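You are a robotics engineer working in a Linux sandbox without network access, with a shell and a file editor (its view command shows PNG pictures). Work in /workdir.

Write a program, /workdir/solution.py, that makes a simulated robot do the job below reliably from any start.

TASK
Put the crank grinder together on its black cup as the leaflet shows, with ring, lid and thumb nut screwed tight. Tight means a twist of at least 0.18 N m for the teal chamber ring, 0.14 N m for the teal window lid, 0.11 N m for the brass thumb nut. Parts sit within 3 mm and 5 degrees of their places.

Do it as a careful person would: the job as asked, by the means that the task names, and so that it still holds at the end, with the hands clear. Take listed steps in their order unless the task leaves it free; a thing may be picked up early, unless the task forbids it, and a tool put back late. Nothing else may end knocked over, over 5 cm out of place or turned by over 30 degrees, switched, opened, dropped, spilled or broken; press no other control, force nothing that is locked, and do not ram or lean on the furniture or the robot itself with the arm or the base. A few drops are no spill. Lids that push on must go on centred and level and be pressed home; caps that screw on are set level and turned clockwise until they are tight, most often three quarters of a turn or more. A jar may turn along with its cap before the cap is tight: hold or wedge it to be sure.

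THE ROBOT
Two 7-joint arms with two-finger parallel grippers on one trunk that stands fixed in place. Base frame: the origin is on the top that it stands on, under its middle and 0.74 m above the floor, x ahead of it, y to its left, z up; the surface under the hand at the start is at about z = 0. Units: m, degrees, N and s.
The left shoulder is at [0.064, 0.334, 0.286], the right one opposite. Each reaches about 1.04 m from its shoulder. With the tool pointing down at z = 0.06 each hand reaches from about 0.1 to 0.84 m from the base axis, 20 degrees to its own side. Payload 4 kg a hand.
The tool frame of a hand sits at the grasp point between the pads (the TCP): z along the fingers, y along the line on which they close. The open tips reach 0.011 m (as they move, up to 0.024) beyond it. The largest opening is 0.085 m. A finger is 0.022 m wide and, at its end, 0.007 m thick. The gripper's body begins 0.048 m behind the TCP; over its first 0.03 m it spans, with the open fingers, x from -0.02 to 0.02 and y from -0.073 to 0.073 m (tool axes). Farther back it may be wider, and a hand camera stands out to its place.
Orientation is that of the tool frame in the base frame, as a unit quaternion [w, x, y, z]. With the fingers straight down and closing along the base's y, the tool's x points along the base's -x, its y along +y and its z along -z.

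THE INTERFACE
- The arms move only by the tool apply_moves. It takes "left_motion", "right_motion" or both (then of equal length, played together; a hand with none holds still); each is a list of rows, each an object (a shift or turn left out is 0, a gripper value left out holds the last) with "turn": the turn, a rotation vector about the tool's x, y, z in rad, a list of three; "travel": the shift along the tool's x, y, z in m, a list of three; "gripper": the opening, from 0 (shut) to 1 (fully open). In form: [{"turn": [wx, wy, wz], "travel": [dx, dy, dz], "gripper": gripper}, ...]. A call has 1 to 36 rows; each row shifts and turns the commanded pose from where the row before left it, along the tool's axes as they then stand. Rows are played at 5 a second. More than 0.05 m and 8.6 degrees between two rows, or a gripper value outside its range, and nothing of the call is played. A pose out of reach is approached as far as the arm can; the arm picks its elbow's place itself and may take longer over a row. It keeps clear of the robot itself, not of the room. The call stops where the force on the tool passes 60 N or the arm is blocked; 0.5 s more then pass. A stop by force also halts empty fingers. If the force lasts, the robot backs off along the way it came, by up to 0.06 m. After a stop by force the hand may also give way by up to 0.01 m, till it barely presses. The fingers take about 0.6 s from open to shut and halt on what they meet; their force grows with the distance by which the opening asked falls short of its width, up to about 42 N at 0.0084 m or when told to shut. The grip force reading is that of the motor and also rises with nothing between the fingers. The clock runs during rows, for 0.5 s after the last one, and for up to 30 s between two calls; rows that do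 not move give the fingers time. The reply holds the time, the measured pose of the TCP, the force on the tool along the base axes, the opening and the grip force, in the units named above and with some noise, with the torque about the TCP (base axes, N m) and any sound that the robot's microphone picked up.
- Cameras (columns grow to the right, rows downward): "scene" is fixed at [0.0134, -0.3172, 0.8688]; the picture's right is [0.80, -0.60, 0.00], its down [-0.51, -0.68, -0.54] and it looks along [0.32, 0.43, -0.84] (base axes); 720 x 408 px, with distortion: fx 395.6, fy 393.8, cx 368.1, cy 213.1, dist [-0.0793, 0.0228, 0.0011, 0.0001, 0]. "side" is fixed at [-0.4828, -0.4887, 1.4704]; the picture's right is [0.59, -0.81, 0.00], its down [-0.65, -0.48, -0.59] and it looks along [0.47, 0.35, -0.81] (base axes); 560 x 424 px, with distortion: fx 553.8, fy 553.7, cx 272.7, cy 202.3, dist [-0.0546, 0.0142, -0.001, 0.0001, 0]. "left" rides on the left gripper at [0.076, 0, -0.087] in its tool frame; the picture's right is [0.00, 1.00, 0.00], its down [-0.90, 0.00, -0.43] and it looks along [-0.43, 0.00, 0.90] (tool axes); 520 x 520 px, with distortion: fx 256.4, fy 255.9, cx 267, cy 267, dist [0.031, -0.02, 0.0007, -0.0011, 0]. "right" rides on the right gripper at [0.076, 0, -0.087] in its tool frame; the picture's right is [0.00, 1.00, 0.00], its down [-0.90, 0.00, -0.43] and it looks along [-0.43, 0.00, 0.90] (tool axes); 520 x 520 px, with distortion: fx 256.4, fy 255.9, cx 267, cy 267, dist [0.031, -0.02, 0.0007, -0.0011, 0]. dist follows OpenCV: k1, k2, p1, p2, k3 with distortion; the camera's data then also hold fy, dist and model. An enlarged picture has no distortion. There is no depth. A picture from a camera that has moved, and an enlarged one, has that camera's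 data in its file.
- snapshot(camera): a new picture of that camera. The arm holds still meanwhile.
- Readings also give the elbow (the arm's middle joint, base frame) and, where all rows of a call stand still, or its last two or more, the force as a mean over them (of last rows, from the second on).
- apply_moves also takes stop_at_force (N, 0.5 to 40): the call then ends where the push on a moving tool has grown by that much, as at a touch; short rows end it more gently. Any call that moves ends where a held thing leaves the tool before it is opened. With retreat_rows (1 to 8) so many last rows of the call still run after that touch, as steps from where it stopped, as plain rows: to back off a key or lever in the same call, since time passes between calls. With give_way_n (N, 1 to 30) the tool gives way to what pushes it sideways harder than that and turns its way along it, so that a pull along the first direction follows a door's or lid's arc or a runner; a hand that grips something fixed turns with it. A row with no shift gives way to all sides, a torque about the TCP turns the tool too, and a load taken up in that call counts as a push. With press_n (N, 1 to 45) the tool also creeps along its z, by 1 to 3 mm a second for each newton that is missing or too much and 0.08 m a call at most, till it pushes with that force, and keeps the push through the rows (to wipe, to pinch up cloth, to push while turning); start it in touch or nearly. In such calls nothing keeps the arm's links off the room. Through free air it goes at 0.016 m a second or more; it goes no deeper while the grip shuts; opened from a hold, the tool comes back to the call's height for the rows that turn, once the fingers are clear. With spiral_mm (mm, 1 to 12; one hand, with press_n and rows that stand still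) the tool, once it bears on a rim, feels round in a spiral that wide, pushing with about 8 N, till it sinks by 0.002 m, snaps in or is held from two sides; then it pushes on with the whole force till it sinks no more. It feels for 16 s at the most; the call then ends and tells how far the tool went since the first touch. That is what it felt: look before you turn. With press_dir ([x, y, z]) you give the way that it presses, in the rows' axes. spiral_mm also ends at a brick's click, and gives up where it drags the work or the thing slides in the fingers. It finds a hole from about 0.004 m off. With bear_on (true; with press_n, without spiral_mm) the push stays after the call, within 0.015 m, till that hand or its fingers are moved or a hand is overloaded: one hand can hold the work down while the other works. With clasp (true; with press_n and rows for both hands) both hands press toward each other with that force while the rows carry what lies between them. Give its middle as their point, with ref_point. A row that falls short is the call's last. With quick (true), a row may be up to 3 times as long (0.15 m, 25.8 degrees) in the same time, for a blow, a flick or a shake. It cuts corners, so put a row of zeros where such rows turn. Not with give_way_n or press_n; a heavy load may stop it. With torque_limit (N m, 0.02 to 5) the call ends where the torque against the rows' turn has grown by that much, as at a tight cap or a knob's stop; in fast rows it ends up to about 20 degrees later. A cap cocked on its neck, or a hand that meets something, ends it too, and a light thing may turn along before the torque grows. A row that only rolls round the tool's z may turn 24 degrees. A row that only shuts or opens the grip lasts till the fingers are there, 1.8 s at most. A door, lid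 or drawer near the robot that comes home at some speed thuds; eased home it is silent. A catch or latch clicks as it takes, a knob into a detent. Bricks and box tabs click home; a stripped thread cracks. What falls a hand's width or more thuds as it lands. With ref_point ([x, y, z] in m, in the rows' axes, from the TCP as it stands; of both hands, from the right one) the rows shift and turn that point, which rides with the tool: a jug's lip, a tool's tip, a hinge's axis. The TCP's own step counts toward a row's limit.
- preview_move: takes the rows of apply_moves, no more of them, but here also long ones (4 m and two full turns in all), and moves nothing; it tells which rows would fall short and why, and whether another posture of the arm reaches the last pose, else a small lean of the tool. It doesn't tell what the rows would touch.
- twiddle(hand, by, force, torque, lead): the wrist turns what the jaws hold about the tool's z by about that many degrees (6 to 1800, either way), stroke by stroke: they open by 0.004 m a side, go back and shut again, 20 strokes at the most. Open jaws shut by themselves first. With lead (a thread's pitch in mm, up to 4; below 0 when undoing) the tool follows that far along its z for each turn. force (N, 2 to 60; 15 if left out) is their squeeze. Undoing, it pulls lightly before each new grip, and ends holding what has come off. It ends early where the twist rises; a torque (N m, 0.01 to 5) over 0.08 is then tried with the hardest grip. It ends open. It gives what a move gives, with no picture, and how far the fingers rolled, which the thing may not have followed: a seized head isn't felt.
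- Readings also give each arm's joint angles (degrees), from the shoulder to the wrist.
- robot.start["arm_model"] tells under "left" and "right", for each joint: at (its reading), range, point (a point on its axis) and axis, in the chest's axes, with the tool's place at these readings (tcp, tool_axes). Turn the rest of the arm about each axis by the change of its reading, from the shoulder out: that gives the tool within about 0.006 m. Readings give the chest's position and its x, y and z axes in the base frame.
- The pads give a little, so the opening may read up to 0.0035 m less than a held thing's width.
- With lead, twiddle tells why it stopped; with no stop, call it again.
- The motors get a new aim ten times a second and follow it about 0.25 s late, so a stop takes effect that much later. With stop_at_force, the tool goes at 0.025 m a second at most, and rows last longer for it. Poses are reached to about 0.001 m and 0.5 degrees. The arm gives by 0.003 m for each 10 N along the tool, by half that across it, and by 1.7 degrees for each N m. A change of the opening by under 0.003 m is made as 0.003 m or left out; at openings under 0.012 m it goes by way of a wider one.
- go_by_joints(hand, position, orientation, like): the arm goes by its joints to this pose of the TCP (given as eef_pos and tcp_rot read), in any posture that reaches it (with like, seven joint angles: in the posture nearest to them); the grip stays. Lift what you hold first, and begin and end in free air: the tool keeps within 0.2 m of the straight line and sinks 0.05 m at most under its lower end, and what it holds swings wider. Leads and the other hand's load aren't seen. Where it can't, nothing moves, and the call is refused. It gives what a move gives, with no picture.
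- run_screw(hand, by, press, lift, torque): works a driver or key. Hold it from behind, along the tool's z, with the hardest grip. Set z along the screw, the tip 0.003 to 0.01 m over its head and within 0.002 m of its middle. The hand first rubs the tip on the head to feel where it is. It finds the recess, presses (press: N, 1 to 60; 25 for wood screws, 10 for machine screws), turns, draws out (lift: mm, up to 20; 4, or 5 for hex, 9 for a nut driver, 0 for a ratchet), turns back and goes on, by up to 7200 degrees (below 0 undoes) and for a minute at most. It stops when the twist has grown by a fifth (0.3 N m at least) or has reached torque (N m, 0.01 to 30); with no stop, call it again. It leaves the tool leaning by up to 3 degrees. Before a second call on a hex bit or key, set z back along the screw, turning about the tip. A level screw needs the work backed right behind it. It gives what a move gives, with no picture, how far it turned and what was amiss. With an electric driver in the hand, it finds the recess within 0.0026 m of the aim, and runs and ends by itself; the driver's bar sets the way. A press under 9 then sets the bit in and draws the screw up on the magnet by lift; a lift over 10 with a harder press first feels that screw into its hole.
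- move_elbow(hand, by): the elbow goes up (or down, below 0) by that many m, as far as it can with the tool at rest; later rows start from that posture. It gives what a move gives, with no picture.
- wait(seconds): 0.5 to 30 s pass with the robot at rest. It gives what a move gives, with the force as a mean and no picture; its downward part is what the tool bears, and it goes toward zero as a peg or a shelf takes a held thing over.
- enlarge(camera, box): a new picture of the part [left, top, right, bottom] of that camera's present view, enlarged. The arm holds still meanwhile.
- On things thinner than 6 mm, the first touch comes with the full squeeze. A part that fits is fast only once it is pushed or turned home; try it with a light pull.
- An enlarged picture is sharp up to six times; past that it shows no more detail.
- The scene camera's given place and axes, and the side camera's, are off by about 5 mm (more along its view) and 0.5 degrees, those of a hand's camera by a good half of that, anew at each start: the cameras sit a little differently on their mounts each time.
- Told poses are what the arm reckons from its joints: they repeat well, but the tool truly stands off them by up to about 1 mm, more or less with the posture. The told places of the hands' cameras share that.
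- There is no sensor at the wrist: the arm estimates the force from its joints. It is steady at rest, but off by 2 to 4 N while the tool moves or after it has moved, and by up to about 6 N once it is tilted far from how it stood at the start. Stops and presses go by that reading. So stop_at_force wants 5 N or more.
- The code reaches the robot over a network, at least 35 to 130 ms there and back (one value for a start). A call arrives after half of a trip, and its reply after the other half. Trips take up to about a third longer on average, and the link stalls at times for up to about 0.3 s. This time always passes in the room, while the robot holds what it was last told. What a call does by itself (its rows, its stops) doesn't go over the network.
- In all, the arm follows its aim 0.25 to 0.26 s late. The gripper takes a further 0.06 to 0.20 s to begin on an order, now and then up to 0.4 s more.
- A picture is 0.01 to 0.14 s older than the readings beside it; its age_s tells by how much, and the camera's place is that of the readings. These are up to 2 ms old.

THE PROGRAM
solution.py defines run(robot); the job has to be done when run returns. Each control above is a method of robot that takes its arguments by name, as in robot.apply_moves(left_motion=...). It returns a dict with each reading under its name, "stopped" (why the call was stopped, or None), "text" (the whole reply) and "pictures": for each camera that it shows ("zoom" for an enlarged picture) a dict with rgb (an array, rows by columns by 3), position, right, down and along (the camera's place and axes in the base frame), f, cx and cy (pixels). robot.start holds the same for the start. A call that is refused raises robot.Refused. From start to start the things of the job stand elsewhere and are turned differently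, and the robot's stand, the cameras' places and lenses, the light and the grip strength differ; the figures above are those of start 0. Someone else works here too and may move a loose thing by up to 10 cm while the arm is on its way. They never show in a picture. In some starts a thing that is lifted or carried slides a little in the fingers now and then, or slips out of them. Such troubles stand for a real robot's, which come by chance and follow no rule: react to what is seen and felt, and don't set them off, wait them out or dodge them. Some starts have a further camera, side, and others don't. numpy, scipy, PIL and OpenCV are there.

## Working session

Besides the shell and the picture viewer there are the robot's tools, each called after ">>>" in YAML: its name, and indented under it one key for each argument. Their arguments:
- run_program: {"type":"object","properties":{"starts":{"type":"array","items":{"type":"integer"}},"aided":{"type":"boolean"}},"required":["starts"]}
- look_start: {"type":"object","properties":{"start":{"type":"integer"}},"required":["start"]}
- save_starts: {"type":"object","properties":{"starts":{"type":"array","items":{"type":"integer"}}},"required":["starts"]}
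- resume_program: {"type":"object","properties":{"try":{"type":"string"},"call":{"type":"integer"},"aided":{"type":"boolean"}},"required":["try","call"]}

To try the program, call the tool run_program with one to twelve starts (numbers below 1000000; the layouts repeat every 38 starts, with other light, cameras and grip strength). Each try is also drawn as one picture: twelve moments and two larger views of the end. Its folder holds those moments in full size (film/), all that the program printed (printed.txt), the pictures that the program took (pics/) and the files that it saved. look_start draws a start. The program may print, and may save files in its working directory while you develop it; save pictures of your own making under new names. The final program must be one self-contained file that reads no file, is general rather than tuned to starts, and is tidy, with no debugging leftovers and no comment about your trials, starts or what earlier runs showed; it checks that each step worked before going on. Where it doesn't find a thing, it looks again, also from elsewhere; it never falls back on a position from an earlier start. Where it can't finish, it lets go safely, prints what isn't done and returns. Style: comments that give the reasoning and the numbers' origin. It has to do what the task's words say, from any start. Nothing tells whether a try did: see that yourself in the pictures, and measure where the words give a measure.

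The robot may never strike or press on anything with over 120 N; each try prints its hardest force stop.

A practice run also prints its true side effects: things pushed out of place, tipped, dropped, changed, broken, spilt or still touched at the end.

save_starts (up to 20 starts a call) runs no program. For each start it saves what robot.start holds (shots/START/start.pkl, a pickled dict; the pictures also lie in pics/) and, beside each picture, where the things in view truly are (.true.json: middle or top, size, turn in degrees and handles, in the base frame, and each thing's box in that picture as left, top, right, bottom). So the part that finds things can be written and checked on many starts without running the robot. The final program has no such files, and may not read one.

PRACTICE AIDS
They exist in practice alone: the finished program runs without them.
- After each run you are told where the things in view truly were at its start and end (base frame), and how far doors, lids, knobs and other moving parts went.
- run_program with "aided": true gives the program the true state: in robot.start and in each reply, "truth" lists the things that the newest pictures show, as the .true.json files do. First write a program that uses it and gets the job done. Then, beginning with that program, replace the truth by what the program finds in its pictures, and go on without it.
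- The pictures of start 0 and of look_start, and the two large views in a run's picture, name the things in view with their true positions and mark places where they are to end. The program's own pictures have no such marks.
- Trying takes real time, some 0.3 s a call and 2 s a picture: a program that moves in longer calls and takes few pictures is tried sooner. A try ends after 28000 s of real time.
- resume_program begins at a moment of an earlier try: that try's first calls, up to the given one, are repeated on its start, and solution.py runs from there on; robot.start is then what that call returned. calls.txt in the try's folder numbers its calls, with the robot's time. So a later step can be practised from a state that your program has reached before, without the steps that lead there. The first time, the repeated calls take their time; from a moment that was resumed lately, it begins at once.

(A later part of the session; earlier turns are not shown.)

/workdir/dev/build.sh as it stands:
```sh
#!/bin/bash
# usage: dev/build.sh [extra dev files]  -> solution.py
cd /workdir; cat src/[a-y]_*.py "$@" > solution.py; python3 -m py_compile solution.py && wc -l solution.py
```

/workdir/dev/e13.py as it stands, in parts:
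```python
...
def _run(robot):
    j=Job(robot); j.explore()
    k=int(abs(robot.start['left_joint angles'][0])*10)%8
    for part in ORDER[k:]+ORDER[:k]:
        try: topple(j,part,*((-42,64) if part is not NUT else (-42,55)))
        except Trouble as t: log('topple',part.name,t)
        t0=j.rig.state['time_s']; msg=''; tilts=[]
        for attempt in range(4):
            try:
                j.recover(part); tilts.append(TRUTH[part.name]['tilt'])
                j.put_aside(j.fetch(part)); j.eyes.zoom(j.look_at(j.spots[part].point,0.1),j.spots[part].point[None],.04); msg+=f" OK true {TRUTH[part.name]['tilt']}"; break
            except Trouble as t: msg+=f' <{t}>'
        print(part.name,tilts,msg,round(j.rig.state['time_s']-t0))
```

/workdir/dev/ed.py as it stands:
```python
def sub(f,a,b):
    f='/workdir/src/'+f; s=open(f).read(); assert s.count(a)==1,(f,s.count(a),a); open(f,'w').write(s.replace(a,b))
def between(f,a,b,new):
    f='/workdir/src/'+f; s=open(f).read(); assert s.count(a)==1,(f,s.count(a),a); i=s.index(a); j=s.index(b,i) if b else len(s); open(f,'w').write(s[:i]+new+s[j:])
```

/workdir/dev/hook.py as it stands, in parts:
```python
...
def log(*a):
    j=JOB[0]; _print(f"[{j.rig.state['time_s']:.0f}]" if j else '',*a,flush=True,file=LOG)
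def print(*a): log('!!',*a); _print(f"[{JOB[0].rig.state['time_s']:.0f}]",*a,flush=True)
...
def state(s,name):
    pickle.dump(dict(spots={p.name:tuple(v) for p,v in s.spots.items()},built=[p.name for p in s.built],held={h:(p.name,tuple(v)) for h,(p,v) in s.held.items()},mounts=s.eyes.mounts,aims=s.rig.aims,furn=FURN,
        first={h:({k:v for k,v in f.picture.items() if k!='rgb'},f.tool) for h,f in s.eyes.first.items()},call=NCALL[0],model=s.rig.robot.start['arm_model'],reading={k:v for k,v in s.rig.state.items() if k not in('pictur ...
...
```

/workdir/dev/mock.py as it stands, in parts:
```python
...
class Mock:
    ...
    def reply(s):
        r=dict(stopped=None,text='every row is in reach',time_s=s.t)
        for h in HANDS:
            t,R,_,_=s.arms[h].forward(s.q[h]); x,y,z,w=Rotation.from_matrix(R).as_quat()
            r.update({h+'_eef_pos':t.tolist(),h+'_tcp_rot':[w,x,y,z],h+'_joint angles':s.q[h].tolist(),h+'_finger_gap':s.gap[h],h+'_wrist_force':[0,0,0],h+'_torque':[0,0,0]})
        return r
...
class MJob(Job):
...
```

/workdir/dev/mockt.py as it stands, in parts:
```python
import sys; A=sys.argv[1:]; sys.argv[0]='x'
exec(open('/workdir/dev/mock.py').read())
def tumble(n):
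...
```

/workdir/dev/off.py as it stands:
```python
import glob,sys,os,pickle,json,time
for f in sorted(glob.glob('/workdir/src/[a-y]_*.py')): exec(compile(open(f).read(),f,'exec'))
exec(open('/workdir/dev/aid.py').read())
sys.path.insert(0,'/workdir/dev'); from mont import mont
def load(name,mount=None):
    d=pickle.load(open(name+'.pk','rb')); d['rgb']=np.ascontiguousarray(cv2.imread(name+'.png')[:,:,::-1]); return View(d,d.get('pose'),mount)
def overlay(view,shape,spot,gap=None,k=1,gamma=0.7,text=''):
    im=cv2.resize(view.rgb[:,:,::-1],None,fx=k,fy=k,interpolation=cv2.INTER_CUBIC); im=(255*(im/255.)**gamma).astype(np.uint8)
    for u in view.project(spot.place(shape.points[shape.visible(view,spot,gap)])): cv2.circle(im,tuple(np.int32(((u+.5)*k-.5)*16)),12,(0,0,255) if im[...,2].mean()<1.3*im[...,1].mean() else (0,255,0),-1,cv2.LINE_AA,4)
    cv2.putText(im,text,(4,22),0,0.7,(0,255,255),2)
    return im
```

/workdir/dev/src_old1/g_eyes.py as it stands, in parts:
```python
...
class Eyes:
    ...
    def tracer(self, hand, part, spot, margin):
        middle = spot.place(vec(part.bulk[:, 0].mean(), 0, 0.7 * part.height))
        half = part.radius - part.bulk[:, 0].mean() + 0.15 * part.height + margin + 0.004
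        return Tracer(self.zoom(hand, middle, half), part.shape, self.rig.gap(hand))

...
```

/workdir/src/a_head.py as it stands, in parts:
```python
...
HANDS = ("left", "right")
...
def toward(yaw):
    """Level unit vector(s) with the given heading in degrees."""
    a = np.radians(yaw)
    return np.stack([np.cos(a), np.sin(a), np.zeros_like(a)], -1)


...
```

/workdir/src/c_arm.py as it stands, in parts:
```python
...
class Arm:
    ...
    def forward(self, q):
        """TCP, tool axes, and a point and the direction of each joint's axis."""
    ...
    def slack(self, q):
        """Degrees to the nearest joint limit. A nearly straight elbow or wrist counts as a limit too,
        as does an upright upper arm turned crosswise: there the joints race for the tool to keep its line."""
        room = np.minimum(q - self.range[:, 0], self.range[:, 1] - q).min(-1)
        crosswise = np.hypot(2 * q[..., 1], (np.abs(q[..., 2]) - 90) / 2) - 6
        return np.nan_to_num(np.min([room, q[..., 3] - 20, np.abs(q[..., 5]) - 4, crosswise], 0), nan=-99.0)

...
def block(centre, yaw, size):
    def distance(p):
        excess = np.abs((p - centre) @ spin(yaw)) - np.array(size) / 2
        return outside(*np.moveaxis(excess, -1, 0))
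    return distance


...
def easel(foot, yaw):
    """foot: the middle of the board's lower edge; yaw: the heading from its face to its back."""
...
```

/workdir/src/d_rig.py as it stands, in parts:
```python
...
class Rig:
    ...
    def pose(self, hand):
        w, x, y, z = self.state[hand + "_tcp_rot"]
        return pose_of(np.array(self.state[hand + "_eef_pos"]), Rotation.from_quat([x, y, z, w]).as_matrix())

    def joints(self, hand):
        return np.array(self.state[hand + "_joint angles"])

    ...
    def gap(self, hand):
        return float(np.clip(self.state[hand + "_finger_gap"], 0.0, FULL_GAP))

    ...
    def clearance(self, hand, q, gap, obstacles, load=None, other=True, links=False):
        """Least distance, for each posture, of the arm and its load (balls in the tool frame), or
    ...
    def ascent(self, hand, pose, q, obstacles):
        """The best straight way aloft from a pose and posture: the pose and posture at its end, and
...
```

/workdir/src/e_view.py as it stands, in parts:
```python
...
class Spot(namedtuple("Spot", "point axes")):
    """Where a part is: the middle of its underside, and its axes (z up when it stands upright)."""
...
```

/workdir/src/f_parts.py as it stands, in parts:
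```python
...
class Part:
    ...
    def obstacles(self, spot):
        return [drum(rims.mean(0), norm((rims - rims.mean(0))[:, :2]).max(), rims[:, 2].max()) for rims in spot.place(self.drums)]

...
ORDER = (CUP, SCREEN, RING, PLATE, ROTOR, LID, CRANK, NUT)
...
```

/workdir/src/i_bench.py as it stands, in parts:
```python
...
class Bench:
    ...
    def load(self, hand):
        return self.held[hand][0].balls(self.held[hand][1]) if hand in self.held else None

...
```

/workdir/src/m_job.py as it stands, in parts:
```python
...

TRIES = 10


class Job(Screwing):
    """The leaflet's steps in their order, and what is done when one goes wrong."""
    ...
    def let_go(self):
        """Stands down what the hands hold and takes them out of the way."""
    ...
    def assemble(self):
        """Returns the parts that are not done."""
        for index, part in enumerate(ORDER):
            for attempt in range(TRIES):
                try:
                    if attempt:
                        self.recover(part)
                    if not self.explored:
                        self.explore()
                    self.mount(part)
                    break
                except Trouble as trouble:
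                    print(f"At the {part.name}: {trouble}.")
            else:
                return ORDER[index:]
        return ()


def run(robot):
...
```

```bash
cd /workdir && cat dev/ed.py dev/hook.py dev/aid.py dev/mockall.sh
```

```text
def sub(f,a,b):
    f='/workdir/src/'+f; s=open(f).read(); assert s.count(a)==1,(f,s.count(a),a); open(f,'w').write(s.replace(a,b))
def between(f,a,b,new):
    f='/workdir/src/'+f; s=open(f).read(); assert s.count(a)==1,(f,s.count(a),a); i=s.index(a); j=s.index(b,i) if b else len(s); open(f,'w').write(s[:i]+new+s[j:])
import traceback, os
JOB=[None]; K=[0]; TRUTH={}; LOG=open('log.txt','w'); _print=print
def log(*a):
    j=JOB[0]; _print(f"[{j.rig.state['time_s']:.0f}]" if j else '',*a,flush=True,file=LOG)
def print(*a): log('!!',*a); _print(f"[{JOB[0].rig.state['time_s']:.0f}]",*a,flush=True)
def mm(v): return np.round(np.array(v)*1000,1)
def tr(*names):
    return ' '.join(f"{n}{tuple(TRUTH[n]['centre'])}y{TRUTH[n]['yaw']:.0f}t{TRUTH[n]['tilt']}z{TRUTH[n]['foot_top_z'][0]}" for n in names if n in TRUTH)
def wrapm(cls,name,before=None,after=None):
    f=getattr(cls,name)
    def g(self,*a,**k):
        if before: before(self,*a,**k)
        r=f(self,*a,**k)
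        if after: after(r,self,*a,**k)
        return r
    setattr(cls,name,g)
def nm(a): return [getattr(x,'name',None) or (np.round(x,3).tolist() if isinstance(x,(np.ndarray,float)) and np.size(x)<7 else x if isinstance(x,(str,int)) else '.') for x in a]
NCALL=[0]
def _call(r,s,name,**k):
    NCALL[0]+=1
    for t in r.get('truth') or []:
        for n in NAMES:
            if t['name'].endswith(n) or (n=='screen' and 'screen' in t['name']) or (n=='plate' and 'plate' in t['name']): TRUTH[n]=t
    if r.get('stopped'): log('   stopped:',r['stopped'][:100],'call',NCALL[0])
    for l in r.get('text','').split('\n'):
        if 'sound' in l.lower() or 'thud' in l or 'click' in l or 'crack' in l: log('   SOUND',l[:120])
wrapm(Rig,'call',after=_call)
def _fit(r,s,hand,part,guesses,*a):
    K[0]+=1; v=r.tracer.view; n=f'v{K[0]:03d}_{part.name}'
    dump(v.picture,n,pose=v.tool,mount=s.mounts.get(hand),gap=r.tracer.gap,spot=tuple(r.spot),guesses=[tuple(g) for g in guesses],part=part.name,args=a,truth=dict(TRUTH))
    t=TRUTH.get(part.name); e=''
    if t: e=f" true-err {mm(r.spot.point-(np.array(t['centre'])*LEVEL-(0.0205*toward(t['yaw']) if part is CRANK else 0)+t['foot_top_z'][0]*UP))} t{t['tilt']}"+(f" dyaw {wrap(r.spot.yaw-t['yaw']):.1f}" if part is CRANK else '')
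    log(f' fit {n} {hand[0]} su {r.support:.2f} at {mm(r.spot.point)} tilt {r.spot.tilt:.1f}'+e)
wrapm(Eyes,'fit',after=_fit)
wrapm(Eyes,'calibrate',after=lambda r,s,h,f:log('mount',h,mm(s.mounts[h])))
def _init(r,s,robot): JOB[0]=s
wrapm(Bench,'__init__',after=_init)
def _ov(r,s,hand):
    K[0]+=1; dump(r.view.picture,f'v{K[0]:03d}_wide',pose=r.view.tool,mount=s.eyes.mounts.get(hand),joints={h:s.rig.joints(h) for h in HANDS},hand=hand,truth=dict(TRUTH))
wrapm(Bench,'overview',after=_ov)
def state(s,name):
    pickle.dump(dict(spots={p.name:tuple(v) for p,v in s.spots.items()},built=[p.name for p in s.built],held={h:(p.name,tuple(v)) for h,(p,v) in s.held.items()},mounts=s.eyes.mounts,aims=s.rig.aims,furn=FURN,
        first={h:({k:v for k,v in f.picture.items() if k!='rgb'},f.tool) for h,f in s.eyes.first.items()},call=NCALL[0],model=s.rig.robot.start['arm_model'],reading={k:v for k,v in s.rig.state.items() if k not in('pictures',)}),open(f'state_{NCALL[0]}_{name}.pk','wb'))
FURN={}
_fl,_fc=find_leaflet,find_cartons
def find_leaflet(o): r=_fl(o); FURN['leaflet']=r; log('leaflet',r); return r
def find_cartons(o,f): r=_fc(o,f); FURN['cartons']=r; log('cartons',[(c[:2].round(3).tolist(),round(y),np.round(z[:2],2).tolist()) for c,y,z in r]); return r
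for n in ('place_cup','put_on','run_down','tighten','tighten_nut','recover'):
    wrapm(Job,n,before=lambda s,*a,n=n,**k:(log('##',n,nm(a),'call',NCALL[0]),state(s,n+''.join('_'+x.name for x in a if hasattr(x,'name')))))
for n in ('pick','put_aside','locate','let_go','examine'):
    wrapm(Job,n,before=lambda s,*a,n=n,**k:log('#',n,nm(a)))
wrapm(Job,'choose_site',after=lambda r,s:log('site',r,'cup',s.site))
wrapm(Bench,'go',after=lambda r,s,*a,**k:log('  go',r[0],np.round(s.rig.pose(r[0]),3),'q',s.rig.joints(r[0]).round().astype(int)))
wrapm(Job,'lower',before=lambda s,h,p:log('  lower from',mm(s.rig.pose(h)[:3]-p[:3]),'miss',mm(s.rig.miss(h))),after=lambda r,s,h,p:log('  lowered',mm(s.rig.pose(h)[:3]-p[:3]),'tilt',round(s.carried(h).tilt),'F',s.rig.state[h+'_wrist_force']))
wrapm(Job,'grips',after=lambda r,s,h,w:log('  gap',h,mm(s.rig.gap(h)),'N',s.rig.state[h+'_grip_force'],r))
wrapm(Job,'take_top',after=lambda r,s,h,p,*a:log('  top height',mm(r),tr(p.name,'cup') if p is not NUT else tr('nut','crank','rotor')))
_fly=find_lying
def find_lying(part,views,point,radius):
    K[0]+=1; n=f'x{K[0]:03d}_{part.name}'; t0=time.process_time()
    for i,v in enumerate(views): dump(v.picture,f'{n}_{i}',pose=v.tool,origin=v.origin,axes=v.axes,part=part.name,point=point,radius=radius,truth=dict(TRUTH))
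    r=_fly(part,views,point,radius)
    log(f' lying {n} su {r.support:.2f} at {mm(r.spot.place(part.middle))} tilt {r.spot.tilt:.0f} cpu {time.process_time()-t0:.0f} true',tr(part.name)); return r
find_lying.orig=_fly
_wind=Job.wind
def wind(s,t,sweep,piece,twist):
    h=OTHER[t]; W=[]; f=lambda v:' '.join(f'{x:.2f}' for x in v); nut=s.held[t][0] is NUT
    def rd():
        F,T=(np.array(s.rig.state[h+n]) for n in ('_wrist_force','_torque'))
        W.append((-T[2]-np.cross(s.rig.pose(h)[:3]-s.site,F)[2],s.rig.gap(t),s.rig.gap(h)))
    def truth():
        if 'truth' in s.rig.robot.start: s.rig.call('snapshot',camera=t); log('  truth',tr('cup','ring','lid') if not nut else tr('nut','crank','rotor'))
    truth(); rd(); felt=[]
    try:
        for felt in _wind(s,t,sweep,piece,twist):
            rd(); yield felt
    finally:
        w=np.array(W); log('  wind',f(felt),'' if nut else '\n   holder '+f(w[1:,0]-w[0,0]),'\n     gaps',*mm(w[[0,-1],1]),'| h',*mm(w[[0,-1],2])); truth()
Job.wind=wind
_run=run
def run(robot):
    t0=time.time()
    try: _run(robot)
    except Exception: _print(traceback.format_exc()[-600:]); log(traceback.format_exc())
    print('END calls',NCALL[0],'real',round(time.time()-t0),'cpu',round(time.process_time()))

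import pickle, time
np.set_printoptions(precision=4, suppress=True, linewidth=170)
def thing(T,n): return [t for t in T if n in t['name']][0]
NAMES=['cup','screen','ring','plate','rotor','lid','crank','nut']
def true_furniture(T):
    out=[]
    for t in T:
        c=np.array(t['centre'])
        if t['name']=='leaflet': out.append(easel(c*[1,1,0]-0.099*toward(t['yaw']+90.),t['yaw']+90.))
        if 'carton' in t['name']: out.append(block(c,float(t['yaw']),t['size']))
    return out
def dump(pic,name,**extra):
    cv2.imwrite(name+'.png',pic['rgb'][:,:,::-1]); d={k:v for k,v in pic.items() if k!='rgb'}; d.update(extra); pickle.dump(d,open(name+'.pk','wb'))
#!/bin/bash
cd /workdir; export OMP_NUM_THREADS=1 OPENBLAS_NUM_THREADS=1; S=${1:-dev/mock.py}
python3 $S $(seq 0 2 37) > /tmp/m1.txt 2>&1 & python3 $S $(seq 1 2 37) > /tmp/m2.txt 2>&1; wait; cat /tmp/m1.txt /tmp/m2.txt | cut -c1-220 | head -45
```

```bash
cd /workdir && python3 - <<'E'
import sys; sys.path.insert(0,'dev')
from ed import *
s=open('dev/hook.py').read()
s=s.replace("""    K[0]+=1; v=r.tracer.view; n=""","""    if r.tracer is None: return log(' fit',part.name,'out of picture')
    K[0]+=1; v=r.tracer.view; n=""")
open('dev/hook.py','w').write(s)
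between('m_job.py','def run(robot):',None,'''def run(robot):
    job = Job(robot)
    left = job.assemble()
    if not left:
        print("The grinder is assembled and its three threads are tight.")
        return
    for _ in range(3):
        try:
            job.let_go()
            break
        except FAULTS as fault:
            print(f"Letting go: {fault}.")
    print("Not done: " + ", ".join(part.name for part in left) + ".")
''')
sub('m_job.py','''TRIES = 10
''','''TRIES = 10
# A fit or a plan that breaks down numerically is one more failed attempt, not a reason to stop with full hands.
FAULTS = (Trouble, ArithmeticError, LookupError, ValueError, cv2.error)
''')
sub('m_job.py','''                except Trouble as trouble:
                    print(f"At the {part.name}: {trouble}.")''','''                except FAULTS as fault:
                    print(f"At the {part.name}: {fault}.")''')
E
sed -i 's/except Trouble as t: msg/except FAULTS as t: msg/' dev/e13.py
dev/build.sh dev/aid.py dev/hook.py dev/e13.py
```

```text
2172 solution.py
```

>>> run_program:
  starts: [4,9,18,59]
  aided: true

```text
start 4: the program ran to its end; ended at 1508 s after 881 calls; force stops 0; side effects: none; picture: runs/039_start4/film.png
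truly, at the start (base frame, m): black catch cup middle [0.415, -0.105, 0.011], turned -65.0 degrees; gold sifting screen middle [0.531, 0.26, 0.006], turned -34.0 degrees; red toothed plate middle [0.439, -0.29, 0.008], turned -92.0 degrees; purple rotor middle [0.214, 0.134, 0.021], turned 147.0 degrees; grinder crank middle [0.42, 0.067, 0.015], turned 21.0 degrees; teal chamber ring middle [0.42, -0.008, 0.017], turned -93.0 degrees; teal window lid middle [0.436, 0.239, 0.011], turned -13.0 degrees; brass thumb nut middle [0.376, 0.167, 0.006], turned -44.0 degrees; stock carton middle [0.4, -0.47, 0.045], turned -87.0 degrees; leaflet middle [0.699, 0.03, 0.133], turned -90.0 degrees
truly, at the end (base frame, m): black catch cup middle [0.38, -0.08, 0.011], turned 154.0 degrees; gold sifting screen middle [0.3, 0.0, 0.006], turned -104.0 degrees; red toothed plate middle [0.319, 0.101, 0.008], turned 16.0 degrees; purple rotor middle [0.214, 0.072, 0.021], turned -55.0 degrees; grinder crank middle [0.383, 0.03, 0.015], turned 151.0 degrees; teal chamber ring middle [0.26, -0.1, 0.017], turned 71.0 degrees; teal window lid middle [0.34, -0.18, 0.011], turned 126.0 degrees; brass thumb nut middle [0.439, 0.121, 0.006], turned -136.0 degrees; leaflet middle [0.699, 0.03, 0.133], turned -90.0 degrees; stock carton middle [0.4, -0.47, 0.045], turned -87.0 degrees
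[294] screen [0]  OK true 0 107
[501] ring [175]  OK true 0 155
[679] plate [0]  OK true 0 80
[786] rotor [0]  OK true 0 72
[1014] lid [180]  OK true 0 182
[1176] crank [90]  OK true 0 112
[1332] nut [90]  OK true 0 106
[1508] cup [180]  OK true 0 125
[1508] END calls 881 real 1415 cpu 210

start 9: the program ran to its end; ended at 2254 s after 1274 calls; force stops 0; side effects: none; picture: runs/039_start9/film.png
truly, at the start (base frame, m): black catch cup middle [0.205, -0.011, 0.011], turned -178.0 degrees; gold sifting screen middle [0.447, 0.262, 0.006], turned 148.0 degrees; red toothed plate middle [0.305, -0.019, 0.008], turned -153.0 degrees; purple rotor middle [0.352, 0.357, 0.021], turned 35.0 degrees; grinder crank middle [0.324, -0.146, 0.015], turned -154.0 degrees; teal chamber ring middle [0.237, 0.103, 0.017], turned -45.0 degrees; teal window lid middle [0.403, 0.088, 0.011], turned -129.0 degrees; brass thumb nut middle [0.421, 0.157, 0.006], turned 13.0 degrees; leaflet middle [0.672, 0.027, 0.133], turned -86.0 degrees; stock carton middle [0.4, -0.47, 0.045], turned -87.0 degrees; stock carton middle [0.4, 0.53, 0.045], turned -93.0 degrees
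truly, at the end (base frame, m): black catch cup middle [0.196, -0.034, 0.028], turned -90.0 degrees; gold sifting screen middle [0.32, 0.181, 0.006], turned 133.0 degrees; red toothed plate middle [0.321, -0.02, 0.008], turned -53.0 degrees; purple rotor middle [0.421, -0.02, 0.021], turned 57.0 degrees; grinder crank middle [0.261, -0.12, 0.015], turned -179.0 degrees; teal chamber ring middle [0.24, 0.079, 0.017], turned -18.0 degrees; teal window lid middle [0.36, 0.08, 0.011], turned 72.0 degrees; brass thumb nut middle [0.38, -0.12, 0.006], turned 158.0 degrees; leaflet middle [0.672, 0.027, 0.133], turned -86.0 degrees; stock carton middle [0.4, -0.47, 0.045], turned -87.0 degrees
[377] rotor [122]  OK true 0 122
[588] lid [180]  OK true 0 161
[702] crank [0]  OK true 0 83
[872] nut [90]  OK true 0 109
[1724] cup [180, 90, 90, 90]  <the cup could not be picked up> <the cup could not be picked up> <the cup could not be picked up> <the cup could not be picked up> 804
[1914] screen [180]  OK true 0 130
[2151] ring [180]  OK true 0 194
[2254] plate [0]  OK true 0 72
[2254] END calls 1274 real 1995 cpu 401

start 18: the program ran to its end; ended at 1752 s after 937 calls; force stops 0; side effects: none; picture: runs/039_start18/film.png
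truly, at the start (base frame, m): black catch cup middle [0.361, 0.056, 0.011], turned 123.0 degrees; gold sifting screen middle [0.423, 0.249, 0.006], turned 6.0 degrees; red toothed plate middle [0.356, -0.057, 0.008], turned 116.0 degrees; purple rotor middle [0.482, -0.055, 0.021], turned -34.0 degrees; grinder crank middle [0.287, -0.244, 0.015], turned 150.0 degrees; teal chamber ring middle [0.382, -0.228, 0.017], turned 65.0 degrees; teal window lid middle [0.453, 0.342, 0.011], turned 124.0 degrees; brass thumb nut middle [0.46, 0.154, 0.006], turned 47.0 degrees; leaflet middle [0.661, 0.118, 0.133], turned -86.0 degrees; stock carton middle [0.4, 0.53, 0.045], turned -93.0 degrees; stock carton middle [0.4, -0.47, 0.045], turned -87.0 degrees
truly, at the end (base frame, m): 
[318] plate [0]  OK true 0 106
[500] rotor [122]  OK true 0 136
[702] lid [106]  OK true 0 153
[1051] crank [154, 154]  <the part has slipped out of the fingers> OK true 0 301
[1622] nut [90, 180]  <the part has slipped out of the fingers> OK true 0 509
[1704] cup []  <the left arm finds no way out> <the left arm finds no way out> <the left arm finds no way out> <the left arm finds no way out> 15
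[1727] screen []  <the left arm finds no way out> <the left arm finds no way out> <the left arm finds no way out> <the left arm finds no way out> 23
[1752] ring []  <the left arm finds no way out> <the left arm finds no way out> <the left arm finds no way out> <the left arm finds no way out> 24
[1752] END calls 937 real 1604 cpu 296

start 59: the program ran to its end; ended at 1139 s after 700 calls; force stops 0; side effects: none; picture: runs/039_start59/film.png
truly, at the start (base frame, m): black catch cup middle [0.324, 0.22, 0.011], turned 176.0 degrees; gold sifting screen middle [0.158, 0.341, 0.006], turned 119.0 degrees; red toothed plate middle [0.263, -0.122, 0.008], turned 145.0 degrees; purple rotor middle [0.208, 0.21, 0.021], turned -80.0 degrees; grinder crank middle [0.316, 0.014, 0.015], turned 62.0 degrees; teal chamber ring middle [0.376, -0.237, 0.017], turned -8.0 degrees; teal window lid middle [0.346, 0.113, 0.011], turned -104.0 degrees; brass thumb nut middle [0.253, 0.139, 0.006], turned 78.0 degrees; leaflet middle [0.529, -0.016, 0.133], turned -91.0 degrees; stock carton middle [0.25, 0.48, 0.045], turned -93.0 degrees
truly, at the end (base frame, m): black catch cup middle [0.24, 0.14, 0.011], turned 117.0 degrees; gold sifting screen middle [0.34, 0.201, 0.006], turned -161.0 degrees; red toothed plate middle [0.301, -0.1, 0.008], turned 89.0 degrees; purple rotor middle [0.221, 0.039, 0.021], turned 150.0 degrees; grinder crank middle [0.321, -0.018, 0.015], turned -90.0 degrees; teal chamber ring middle [0.222, -0.18, 0.017], turned 162.0 degrees; teal window lid middle [0.2, -0.059, 0.011], turned 36.0 degrees; brass thumb nut middle [0.32, 0.1, 0.006], turned 44.0 degrees; leaflet middle [0.529, -0.016, 0.133], turned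 -91.0 degrees; stock carton middle [0.25, -0.52, 0.045], turned -87.0 degrees
[65] Calibrating on the ring failed: this is not the ring.
[286] plate [0]  OK true 0 68
[390] rotor [0]  OK true 0 73
[584] lid [180]  OK true 0 150
[706] crank [0]  OK true 0 98
[860] nut [90]  OK true 0 103
[947] cup [0]  OK true 0 67
[1034] screen [0]  OK true 0 66
[1139] ring [0]  OK true 0 68
[1139] END calls 698 real 1067 cpu 144
```

```bash
cd /workdir && awk '/^\[(87[2-9]|8[89][0-9]|9[0-9][0-9]|10[0-9][0-9]|11[0-5][0-9])\]/' runs/039_start9/log.txt | cut -c1-200 | head -60
```

```text
[872]   go left [ 0.38  -0.12   0.1   -0.229 -0.114  0.115] q [ 44  46 -18  80  16  57 -66]
[872] !! nut [90]  OK true 0 109
[872] # pick ['cup']
[875]   go left [ 0.205 -0.011  0.076 79.861  0.    -0.   ] q [  70   29    4  119   -3   32 -143]
[875]  fit v084_cup l su 0.88 at [204.4 -11.9  -0.1] tilt 0.0 true-err [-0.6 -0.9 -0.1] t0
[882]   gap left 54.7 N 30.4 True
[883] # put_aside ['left']
[883]  fit v085_cup l su 0.88 at [203.7 -12.   48.8] tilt 0.0 true-err [-0.3 -1.  -0.2] t0
[886]   go left [ 0.2   -0.04   0.07  60.158  0.057 -0.099] q [  68   32   -2  114    2   33 -131]
[886]  fit v086_cup l su 0.91 at [200.  -40.1  47.9] tilt 0.1 true-err [-1.  -0.1 -0.1] t0
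[888]   lower from [-0.3  0.4 12.2] miss [-0.3  0.4  0.2]
[890]    stopped: stopped in row 10 (left hand): the force on the tool changed by as much as was asked; the commanded  call 532
[890]   lowered [-0.3  0.1  0.1] tilt 0 F [0.6, 1.2, 1.9]
[902]   go left [   0.191   -0.045    0.073 -150.082   21.134  -36.434] q [ 76  53 -31  99  54  80  14]
[907]   gap left 55.9 N 30.8 True
[914]   lower from [-0.4  0.6  6.9] miss [-0.4  0.6 -1.1]
[916]   lowered [ 0.5  0.  -0.9] tilt 106 F [1.8, -2.1, 4.5]
[919] ## recover ['cup'] call 547
[919] # let_go []
[938] # locate ['cup']
[942]   go left [ 0.192 -0.046  0.3    0.     0.115  0.115] q [ 33  20 -52  91  16  76 -87]
[942] # examine ['cup', [0.24, -0.035, 0.0]]
[945]   go left [ 0.24  -0.035  0.112  0.115  0.114  0.115] q [ 35  35 -42 109  31  48 -94]
[951]   go left [  0.239  -0.035   0.111 159.964  -0.073   0.246] q [ 19  63 -85 109  65  77  76]
[955]   go left [  0.24   -0.036   0.112 -99.817   0.074  -0.088] q [ 23  48 -67 109  52  61 -12]
[955]  lying x088_cup su 0.84 at [240.3 -35.1  10.6] tilt 177 cpu 8 true cup(0.241, -0.035, 0.011)y62t180z0.0
[955] # pick ['cup']
[969]   go left [  0.249  -0.033   0.078  14.524 -10.609  40.598] q [ 10  62 -51  95   7  59 -68]
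[969]  fit v089_cup l su 0.55 at [241.7 -35.3  21.4] tilt 177.4 true-err [ 0.7 -0.3 21.4] t180
[976]   gap left 55.9 N 30.5 True
[977] # put_aside ['left']
[977]  fit v090_cup l su 0.57 at [245.4 -33.9  71.3] tilt 177.4 true-err [ 3.4  1.1 23.3] t180
[977]  fit v091_cup l su 0.70 at [249.7 -32.8  73. ] tilt 176.0 true-err [ 7.7  2.2 25. ] t180
[988]   go left [  0.209  -0.04    0.077 180.      0.     47.902] q [ 10  97 -97  88  50  89  81]
[988]  fit v092_cup l su 0.67 at [211.9 -39.7  75.7] tilt 94.2 true-err [14.9 -0.7 47.7] t90
[989]   lower from [-0.3 -0.2 11.5] miss [-0.3 -0.2 -0.5]
[992]    stopped: stopped in row 7 (left hand): the force on the tool changed by as much as was asked; the commanded p call 585
[993]    stopped: stopped in row 4 (left hand): the force on the tool changed by as much as was asked; the commanded p call 586
[993]   lowered [ 0.  -0.2  7.2] tilt 94 F [1.6, -1.8, 2.2]
[996] # locate ['cup']
[1003]   go left [ 0.2   -0.04   0.3    0.229  0.    -0.   ] q [ 28  21 -57  92  18  77 -88]
[1003] # examine ['cup', [0.19, -0.034, 0.0]]
[1006]   go left [ 0.19  -0.034  0.111  0.229 -0.     0.115] q [  39   34  -44  113   33   46 -102]
[1012]   go left [  0.19   -0.034   0.111 159.718  -0.206   0.153] q [ 24  63 -88 113  66  78  67]
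[1016]   go left [  0.19   -0.034   0.111 -99.978  -0.176  -0.147] q [ 27  48 -70 113  54  60 -22]
[1016]  lying x094_cup su 0.74 at [194.5 -34.6  28.4] tilt 89 cpu 8 true cup(0.196, -0.034, 0.028)y-90t90z-0.011
[1016] # pick ['cup']
[1029]   go left [  0.192  -0.034   0.094   1.992   0.877 -23.886] q [  66   35  -32  119   58   52 -142]
[1029]  fit v095_cup l su 0.40 at [205.  -34.2  28.6] tilt 89.3 true-err [ 9.  -0.2 39.6] t90
[1029] # locate ['cup']
[1032]   go left [ 0.195 -0.035  0.3   -0.229  0.23   0.229] q [ 27  21 -58  93  18  77 -88]
[1032] # examine ['cup', [0.19, -0.034, 0.0]]
[1034]   go left [ 0.191 -0.034  0.111  0.344  0.114  0.115] q [  38   35  -46  113   34   47 -103]
[1041]   go left [  0.191  -0.035   0.111 160.19   -0.246  -0.073] q [ 24  63 -87 113  66  78  66]
[1045]   go left [   0.191   -0.035    0.111 -100.227    0.309   -0.19 ] q [ 27  48 -70 112  54  61 -22]
[1045]  lying x097_cup su 0.77 at [194.6 -34.8  28.3] tilt 90 cpu 9 true cup(0.196, -0.034, 0.028)y-90t90z-0.011
[1058]   go left [  0.192  -0.035   0.096   1.64    0.576 -24.117] q [  65   35  -34  119   59   52 -142]
[1058]  fit v098_cup l su 0.44 at [204.7 -34.4  28.1] tilt 89.6 true-err [ 8.7 -0.4 39.1] t90
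[1058] # locate ['cup']
[1061]   go left [ 0.195 -0.034  0.3    0.    -0.115 -0.115] q [ 27  21 -59  93  18  76 -88]
```

```bash
cd /workdir && awk '/^\[(16[2-9][0-9]|17[0-1][0-9])\]/' runs/039_start18/log.txt | cut -c1-220 | head -40; tail -12 runs/039_start18/calls.txt | cut -c1-200
```

```text
[1622]   go left [ 0.32  -0.14   0.1   -0.    -0.115  0.229] q [ 33  56 -56  82  48  67 -96]
[1622] !! nut [90, 180]  <the part has slipped out of the fingers> OK true 0 509
[1622] # pick ['cup']
[1638]   go right [ 0.361  0.057  0.076 20.036  0.133 -0.093] q [ 30  46 -36  95  33  50 -60]
[1638]  fit v125_cup r su 0.90 at [360.4  56.7  -0.3] tilt 0.0 true-err [-0.6  0.7 -0.3] t0
[1645]   gap right 55.3 N 34.9 True
[1646] # put_aside ['right']
[1646]  fit v126_cup r su 0.86 at [360.4  57.3  48.7] tilt 0.0 true-err [-0.6  0.3 -0.3] t0
[1650]   go right [  0.339   0.061   0.072 -89.838  -0.082   0.405] q [  49   40   -8   97    7   44 -150]
[1650]  fit v127_cup r su 0.89 at [338.8  60.7  48.9] tilt 0.3 true-err [-0.2 -0.3 -0.1] t0
[1652]   lower from [-0.6 -0.3 12. ] miss [-0.6 -0.3  0. ]
[1655]    stopped: stopped in row 10 (right hand): the force on the tool changed by as much as was asked; the commanded call 884
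[1655]   lowered [0.  0.6 0.1] tilt 0 F [-1.2, -0.8, 0.5]
[1672]   go left [  0.341   0.051   0.074 -89.826  41.947   0.064] q [ 34  68 -53  80  52 103  -8]
[1677]   gap left 54.7 N 35.1 True
[1684]   lower from [0.3 0.6 7.1] miss [ 0.3  0.6 -0.9]
[1686]   lowered [ 0.9  0.8 -1.5] tilt 106 F [-1.3, 0.7, -2.2]
[1690] ## recover ['cup'] call 901
[1690] # let_go []
[1693] ## recover ['cup'] call 904
[1693] # let_go []
[1697] ## recover ['cup'] call 907
[1697] # let_go []
[1701] ## recover ['cup'] call 910
[1701] # let_go []
[1704] !! cup []  <the left arm finds no way out> <the left arm finds no way out> <the left arm finds no way out> <the left arm finds no way out> 15
[1704] # pick ['screen']
[1704] topple screen no arm finds a clear way there
[1704] ## recover ['screen'] call 913
[1704] # let_go []
[1716] ## recover ['screen'] call 916
[1716] # let_go []
926 1738.2 s wait
927 1739.1 s apply_moves
928 1739.9 s apply_moves
929 1742.1 s wait
930 1743.0 s apply_moves
931 1743.8 s apply_moves
932 1746.1 s wait
933 1747.0 s apply_moves
934 1747.8 s apply_moves
935 1750.0 s wait
936 1750.9 s apply_moves
937 1751.7 s apply_moves
```

```bash
cd /workdir && cat dev/show.py dev/resume.py; python3 dev/show.py 039_start9/v089 039_start9/v091 039_start9/v095 039_start9/v098; ls runs/039_start18/state_9*
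```

```text
exec(open('/workdir/dev/off.py').read())
P={p.name:p for p in ORDER}; ims=[]
for n in sys.argv[1:]:
    n='/workdir/runs/'+n; n=glob.glob(n+'*.pk')[0][:-3]; d=pickle.load(open(n+'.pk','rb')); v=load(n,d['mount']); p=P[d['part']]
    im=overlay(v,p.shape,Spot(*d['spot']),d['gap'],text=n.split('start')[1]); ims.append(cv2.resize(im,(400,400),interpolation=cv2.INTER_AREA))
cv2.imwrite('/tmp/m.png',np.hstack(ims))

def restore(robot,f):
    d=pickle.load(open(f,'rb')); P={p.name:p for p in ORDER}
    robot.start['arm_model']=d['model']
    j=Job.__new__(Job); JOB[0]=j; j.rig=Rig(robot); j.rig.aims=d['aims']; e=j.eyes=Eyes.__new__(Eyes); e.rig=j.rig; e.mounts=d['mounts']
    e.first={h:View(dict(p,rgb=np.zeros((520,520,3),np.uint8)),t,e.mounts.get(h)) for h,(p,t) in d['first'].items()}
    j.spots={P[n]:Spot(*v) for n,v in d['spots'].items()}; j.built=[P[n] for n in d['built']]; j.held={h:(P[n],Spot(*v)) for h,(n,v) in d['held'].items()}
    foot,yaw,_=d['furn']['leaflet']; FURN.update(d['furn']); j.furniture=[easel(foot-0.004*toward(yaw),yaw)]+[block(*b) for b in d['furn']['cartons']]; NCALL[0]=d['call']; K[0]=d['call']
    j.explored=True; j.stations={}
    return j
runs/039_start18/state_901_recover_cup.pk
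runs/039_start18/state_904_recover_cup.pk
runs/039_start18/state_907_recover_cup.pk
runs/039_start18/state_910_recover_cup.pk
runs/039_start18/state_913_recover_screen.pk
runs/039_start18/state_916_recover_screen.pk
runs/039_start18/state_919_recover_screen.pk
runs/039_start18/state_922_recover_screen.pk
runs/039_start18/state_925_recover_ring.pk
runs/039_start18/state_928_recover_ring.pk
runs/039_start18/state_931_recover_ring.pk
runs/039_start18/state_934_recover_ring.pk
```

View /tmp/m.png

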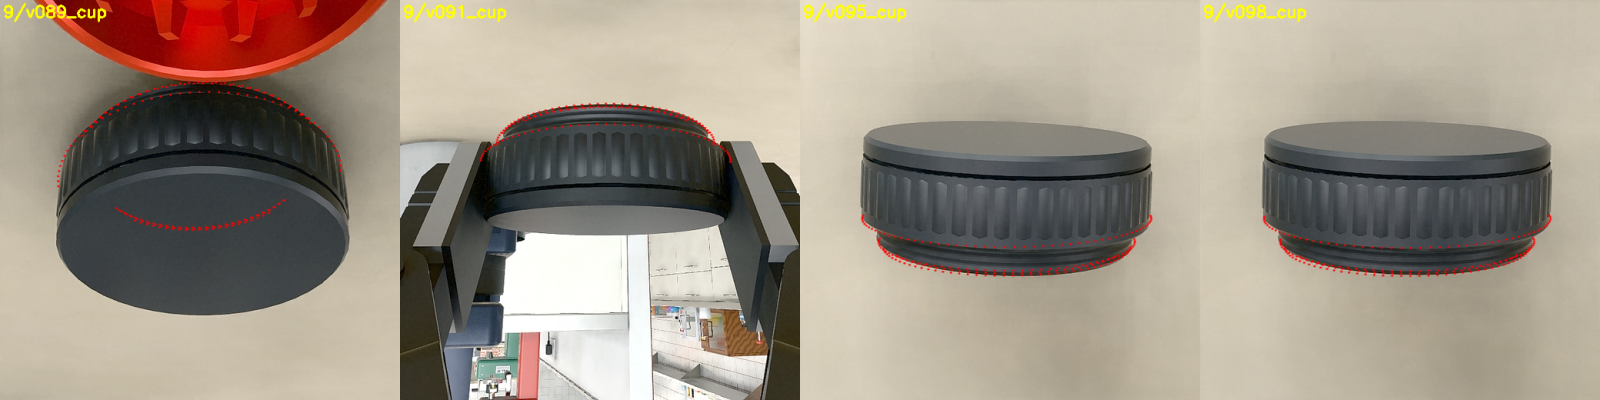

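```bash
cd /workdir && cat dev/off.py | head -30; sed -n 1,60p dev/mock.py
```

```text
import glob,sys,os,pickle,json,time
for f in sorted(glob.glob('/workdir/src/[a-y]_*.py')): exec(compile(open(f).read(),f,'exec'))
exec(open('/workdir/dev/aid.py').read())
sys.path.insert(0,'/workdir/dev'); from mont import mont
def load(name,mount=None):
    d=pickle.load(open(name+'.pk','rb')); d['rgb']=np.ascontiguousarray(cv2.imread(name+'.png')[:,:,::-1]); return View(d,d.get('pose'),mount)
def overlay(view,shape,spot,gap=None,k=1,gamma=0.7,text=''):
    im=cv2.resize(view.rgb[:,:,::-1],None,fx=k,fy=k,interpolation=cv2.INTER_CUBIC); im=(255*(im/255.)**gamma).astype(np.uint8)
    for u in view.project(spot.place(shape.points[shape.visible(view,spot,gap)])): cv2.circle(im,tuple(np.int32(((u+.5)*k-.5)*16)),12,(0,0,255) if im[...,2].mean()<1.3*im[...,1].mean() else (0,255,0),-1,cv2.LINE_AA,4)
    cv2.putText(im,text,(4,22),0,0.7,(0,255,255),2)
    return im
# kinematic mock: no physics, no pictures; catches python errors and planning dead ends
exec(open('/workdir/dev/t_plan.py').read().split("if __name__")[0])
import traceback
def mm(v): return np.round(np.array(v)*1000,1)
class Stop(Exception): pass
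class Mock:
    class Refused(Exception): pass
    def __init__(s,n):
        s.start=FakeRobot(n).start; s.arms={h:Arm(s.start,h) for h in HANDS}; s.q={h:np.array(s.start[h+'_joint angles']) for h in HANDS}; s.gap={h:.085 for h in HANDS}
        s.cmd={}; s.t=0; s.J=None; s.worst=(1,''); s.short=0
        for h in HANDS: t,R,_,_=s.arms[h].forward(s.q[h]); s.cmd[h]=(t,R)
        s.start.update(s.reply())
    def reply(s):
        r=dict(stopped=None,text='every row is in reach',time_s=s.t)
        for h in HANDS:
            t,R,_,_=s.arms[h].forward(s.q[h]); x,y,z,w=Rotation.from_matrix(R).as_quat()
            r.update({h+'_eef_pos':t.tolist(),h+'_tcp_rot':[w,x,y,z],h+'_joint angles':s.q[h].tolist(),h+'_finger_gap':s.gap[h],h+'_wrist_force':[0,0,0],h+'_torque':[0,0,0]})
        return r
    def apply_moves(s,left_motion=None,right_motion=None,**k):
        h,rows=('left',left_motion) if left_motion else ('right',right_motion); t,R=s.cmd[h]; P=[]
        assert 1<=len(rows)<=36
        for r in rows:
            tr,tu=np.array(r.get('travel',[0,0,0.])),np.array(r.get('turn',[0,0,0.]))
            assert norm(tr)<=.05 and (norm(tu)<=np.radians(8.6) or norm(tu[:2])<1e-6 and norm(tu)<np.radians(24)),(tr,tu)
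            P.append(pose_of(t+R@tr/2,R@rotation(tu/2))); t,R=t+R@tr,R@rotation(tu); P.append(pose_of(t,R))
            if 'gripper' in r: s.gap[h]=r['gripper']*.085
        q=s.arms[h].follow(s.q[h],np.array(P)[None])[0]; ok=np.isfinite(q).all(1); lim=np.minimum(q-s.arms[h].range[:,0],s.arms[h].range[:,1]-q).min(1)
        who=[f.name for f in traceback.extract_stack() if 'src' in f.filename and f.name not in('call','play','glide','line','shift')][-3:]
        if not ok.all() or lim.min()<0: raise Stop(f"SHORT {h} {who} {np.round(q[np.nanargmin(lim) if ok.all() else ok.sum()-1])}")
        s.q[h]=q[ok][-1] if ok.any() else s.q[h]; s.cmd[h]=(t,R); s.t+=.2*len(rows)+.6
        if s.J and s.J.explored and ok.any():
            c=s.J.rig.clearance(h,q[ok],s.gap[h],s.J.furniture).min()
            if c<s.worst[0] and 'set_gap' not in who: s.worst=(c,who)
        return s.reply()
    def preview_move(s,**k): return s.reply()
    def wait(s,seconds): s.t+=seconds; return s.reply()
    def go_by_joints(s,hand,position,orientation,like):
        w,x,y,z=orientation; R=Rotation.from_quat([x,y,z,w]).as_matrix(); p=pose_of(np.array(position),R)
        s.q[hand]=s.arms[hand].follow(np.array(like),np.array([[p,p,p]]))[0,-1]; s.cmd[hand]=(np.array(position),R); s.t+=6; s.leaps=getattr(s,'leaps',0)+1; return s.reply()
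class MJob(Job):
    def __init__(s,n):
        super().__init__(Mock(n)); s.n=n; s.rig.robot.J=s; s.true=job(n); s.cy=0.
        s.eyes.fit=lambda hand,part,guesses,*a:Fit(guesses[len(guesses)//2] if len(guesses)!=1 else guesses[0],1.,None)
        s.eyes.zoom=lambda hand,*a:namedtuple('V','origin')(s.rig.pose(hand)[:3]+axes_of(s.rig.pose(hand))@CAMERA)
    def overview(s,hand): return None
    def explore(s):
        for hand in HANDS: s.rig.shift(hand,max(0.315-s.rig.pose(hand)[2],0)*UP,0.03)
        for hand in sorted(HANDS,key=lambda hand:-SIDE[hand]*s.rig.pose(hand)[1]): s.park(hand)
        s.furniture=s.true.furniture; s.spots=dict(s.true.spots); s.explored=True
        for p in ORDER:
            if p not in s.spots: s.spots[p]=standing(SITES[s.room(SITES,s.spots).argmax()])
    def refresh(s):
        for hand in HANDS: s.park(hand)
    def locate(s,part,overviews=None,near=None):
        spot=s.spots[part]; views=[]
        if part in s.built: return
        for _ in range(3): views.append(s.eyes.zoom(s.look_at(spot.place(part.middle),0.1,earlier=views)))
    def release(s,hand):
        part,spot=s.held[hand][0],s.carried(hand); super().release(hand)
        if spot.tilt>STANDING:
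```

```bash
cd /workdir && sed -n 60,100p dev/mock.py; cat dev/mockt.py; cat > dev/stuck.py <<'E'
exec(open('/workdir/dev/mock.py').read().split("if __name__")[0])
def restore(f,n):
    d=pickle.load(open(f,'rb')); P={p.name:p for p in ORDER}; j=MJob(n); m=j.rig.robot
    for h in HANDS:
        m.q[h]=np.array(d['reading'][h+'_joint angles']); m.gap[h]=d['reading'][h+'_finger_gap']; t,R,_,_=m.arms[h].forward(m.q[h]); m.cmd[h]=(t,R)
    j.rig.state.update(m.reply()); j.rig.aims={h:j.rig.pose(h) for h in HANDS}
    j.spots={P[n]:Spot(*v) for n,v in d['spots'].items()}; j.built=[P[n] for n in d['built']]; j.held={h:(P[n],Spot(*v)) for h,(n,v) in d['held'].items()}
    foot,yaw,_=d['furn']['leaflet']; j.furniture=[easel(foot-0.004*toward(yaw),yaw)]+[block(*b) for b in d['furn']['cartons']]; j.explored=True
    return j
E
cat > /tmp/a.py <<'E'
exec(open('/workdir/dev/stuck.py').read())
j=restore('/workdir/runs/039_start18/state_904_recover_cup.pk',18); rig=j.rig
for h in HANDS: print(h,rig.pose(h),rig.joints(h),rig.arms[h].slack(rig.joints(h)),rig.clearance(h,rig.joints(h)[None],rig.gap(h),j.obstacles(j.spots)),rig.clearance(h,rig.joints(h)[None],rig.gap(h),j.furniture))
print(rig.arms['left'].range)
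print(rig.ascent('left',rig.aims['left'],rig.joints('left'),j.obstacles(j.spots)))
E
python3 /tmp/a.py
```

```text
        if spot.tilt>STANDING:
            print(f'   released {part.name} at tilt {spot.tilt:.0f} lean {norm(s.rig.pose(hand)[4:]):.0f}')
            if spot.tilt>55 and part in (LID,RING,NUT): s.fall=part.resting(spin(heading(spot.axes[:,2]))@rotation([0,np.pi/2 if spot.tilt>88 else np.pi,0]),spot.place(part.middle)*LEVEL)
    def land(s,hand,*a):
        part=s.held[hand][0]; s.fall=None; super().land(hand,*a)
        if s.fall: s.spots[part]=s.fall
    def grips(s,hand,width): s.rig.robot.gap[hand]=width; s.rig.state[hand+'_finger_gap']=width; return True
    def empty(s,hand): return False
    def regard(s,hand): return True
    def shaft_yaw(s,fit): return 20.
    def see_top(s,hand,part): return standing(s.site+part.seat*UP,s.cy)
    def take_top(s,hand,part):
        f=s.eyes.fit; s.eyes.fit=lambda *a:Fit(standing(s.site+part.seat*UP),1.,None); super().take_top(hand,part); s.eyes.fit=f; return 0.
    def turn(s,hand,angle):
        a=min(angle,s.roll_room(hand)[1]); super().turn(hand,angle); s.cy-=a
        if a<angle-60 and s.held[hand][0] in s.built and s.rig.robot.t-getattr(s,"tt",-99)<40: print(f"[{s.n} short {a:.0f}]",end=" ")
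        s.tt=s.rig.robot.t
    def wind(s,t,sweep,piece,twist):
        for f in super().wind(t,sweep,piece,twist): pass
        s.k=getattr(s,'k',0)+1; yield [1. if s.k%2==0 else 0.]
def one(n,tumble=None):
    t0=time.time(); j=MJob(n); j.explore(); m=j.rig.robot; msg=''
    if tumble: tumble(j)
    try:
        for p in ORDER: j.mount(p)
    except (Stop,Trouble) as e: msg=f"{p.name}: {e} {[f.name for f in traceback.extract_tb(e.__traceback__) if 'src' in f.filename][1:5] if isinstance(e,Trouble) else ''}"
    if m.worst[0]<0.002: msg+=f' worst {m.worst[0]*1000:.0f} {m.worst[1]}'
    print(f'{n} {msg}' if msg else f'{n}ok',end='\n' if msg else ' ',flush=True); return j
if __name__=='__main__' and 'mock' in sys.argv[0]:
    for n in [int(a) for a in sys.argv[1:]]: one(n)
import sys; A=sys.argv[1:]; sys.argv[0]='x'
exec(open('/workdir/dev/mock.py').read())
def tumble(n):
    R=np.random.default_rng(n)
    def f(j):
        for p in R.choice(np.array(ORDER,object),3,replace=False):
            if p is CRANK: ax=rotation(np.radians([[-90,0,0],[90,0,0],[0,-154,0]][R.integers(3)]))
            else: ax=rotation([0,np.radians({ROTOR:[35,135,90][R.integers(2)]}.get(p,[90,180][R.integers(2)])),0])
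            j.spots[p]=p.resting(spin(R.uniform(0,360))@ax,j.spots[p].place(p.middle)*LEVEL); f.log.append(f'{p.name}{j.spots[p].tilt:.0f}')
    f.log=[]; return f
import io,contextlib
for n in map(int,A):
    t=tumble(n); b=io.StringIO()
    with contextlib.redirect_stdout(b): one(n,t)
    L=b.getvalue().strip().split('\n')
    print(L[-1] if 'ok' in L[-1] else '\n'+' '.join(t.log)+' '+' '.join(l.replace('   released','').replace(' at tilt','').replace(' lean ','/') for l in L[-4:])+'\n',end=' ',flush=True)Traceback (most recent call last):
  File "/tmp/a.py", line 1, in <module>
    exec(open('/workdir/dev/stuck.py').read())
    ~~~~^^^^^^^^^^^^^^^^^^^^^^^^^^^^^^^^^^^^^^
  File "<string>", line 1, in <module>
  File "<string>", line 2
    exec(open('/workdir/dev/t_plan.py').read().split("
                                                     ^
SyntaxError: unterminated string literal (detected at line 2)
```

```bash
cd /workdir && sed -i '1s/.*/sys_argv=__import__("sys").argv; _a=sys_argv[0]; sys_argv[0]="x"; exec(open("\/workdir\/dev\/mock.py").read())/' dev/stuck.py && python3 /tmp/a.py
```

```text
left [  0.3411   0.0759   0.0812 -89.8455 -63.811    0.2849] [-45.4  79.5 -58.3 134.8 100.7  -3.5   4.4] -0.5 [0.0264] [0.0798]
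right [  0.3873  -0.4816   0.3987 -70.2634  14.2145   5.1235] [-26.1  14.6   9.4  74.7 -11.2 103.2 -36.2] 13.799999999999997 [0.2595] [0.2595]
[[-175.  175.]
 [-126.  126.]
 [-175.  175.]
 [   2.  145.]
 [-175.  175.]
 [-117.  117.]
 [-175.  175.]]
(array([  0.4407,   0.0842,   0.4   , -89.8455, -63.811 ,   0.2849]), array([-42.6424,  22.9466, -51.4216, 103.1737, 128.3474, -65.7821, -71.4808]), np.True_)
```

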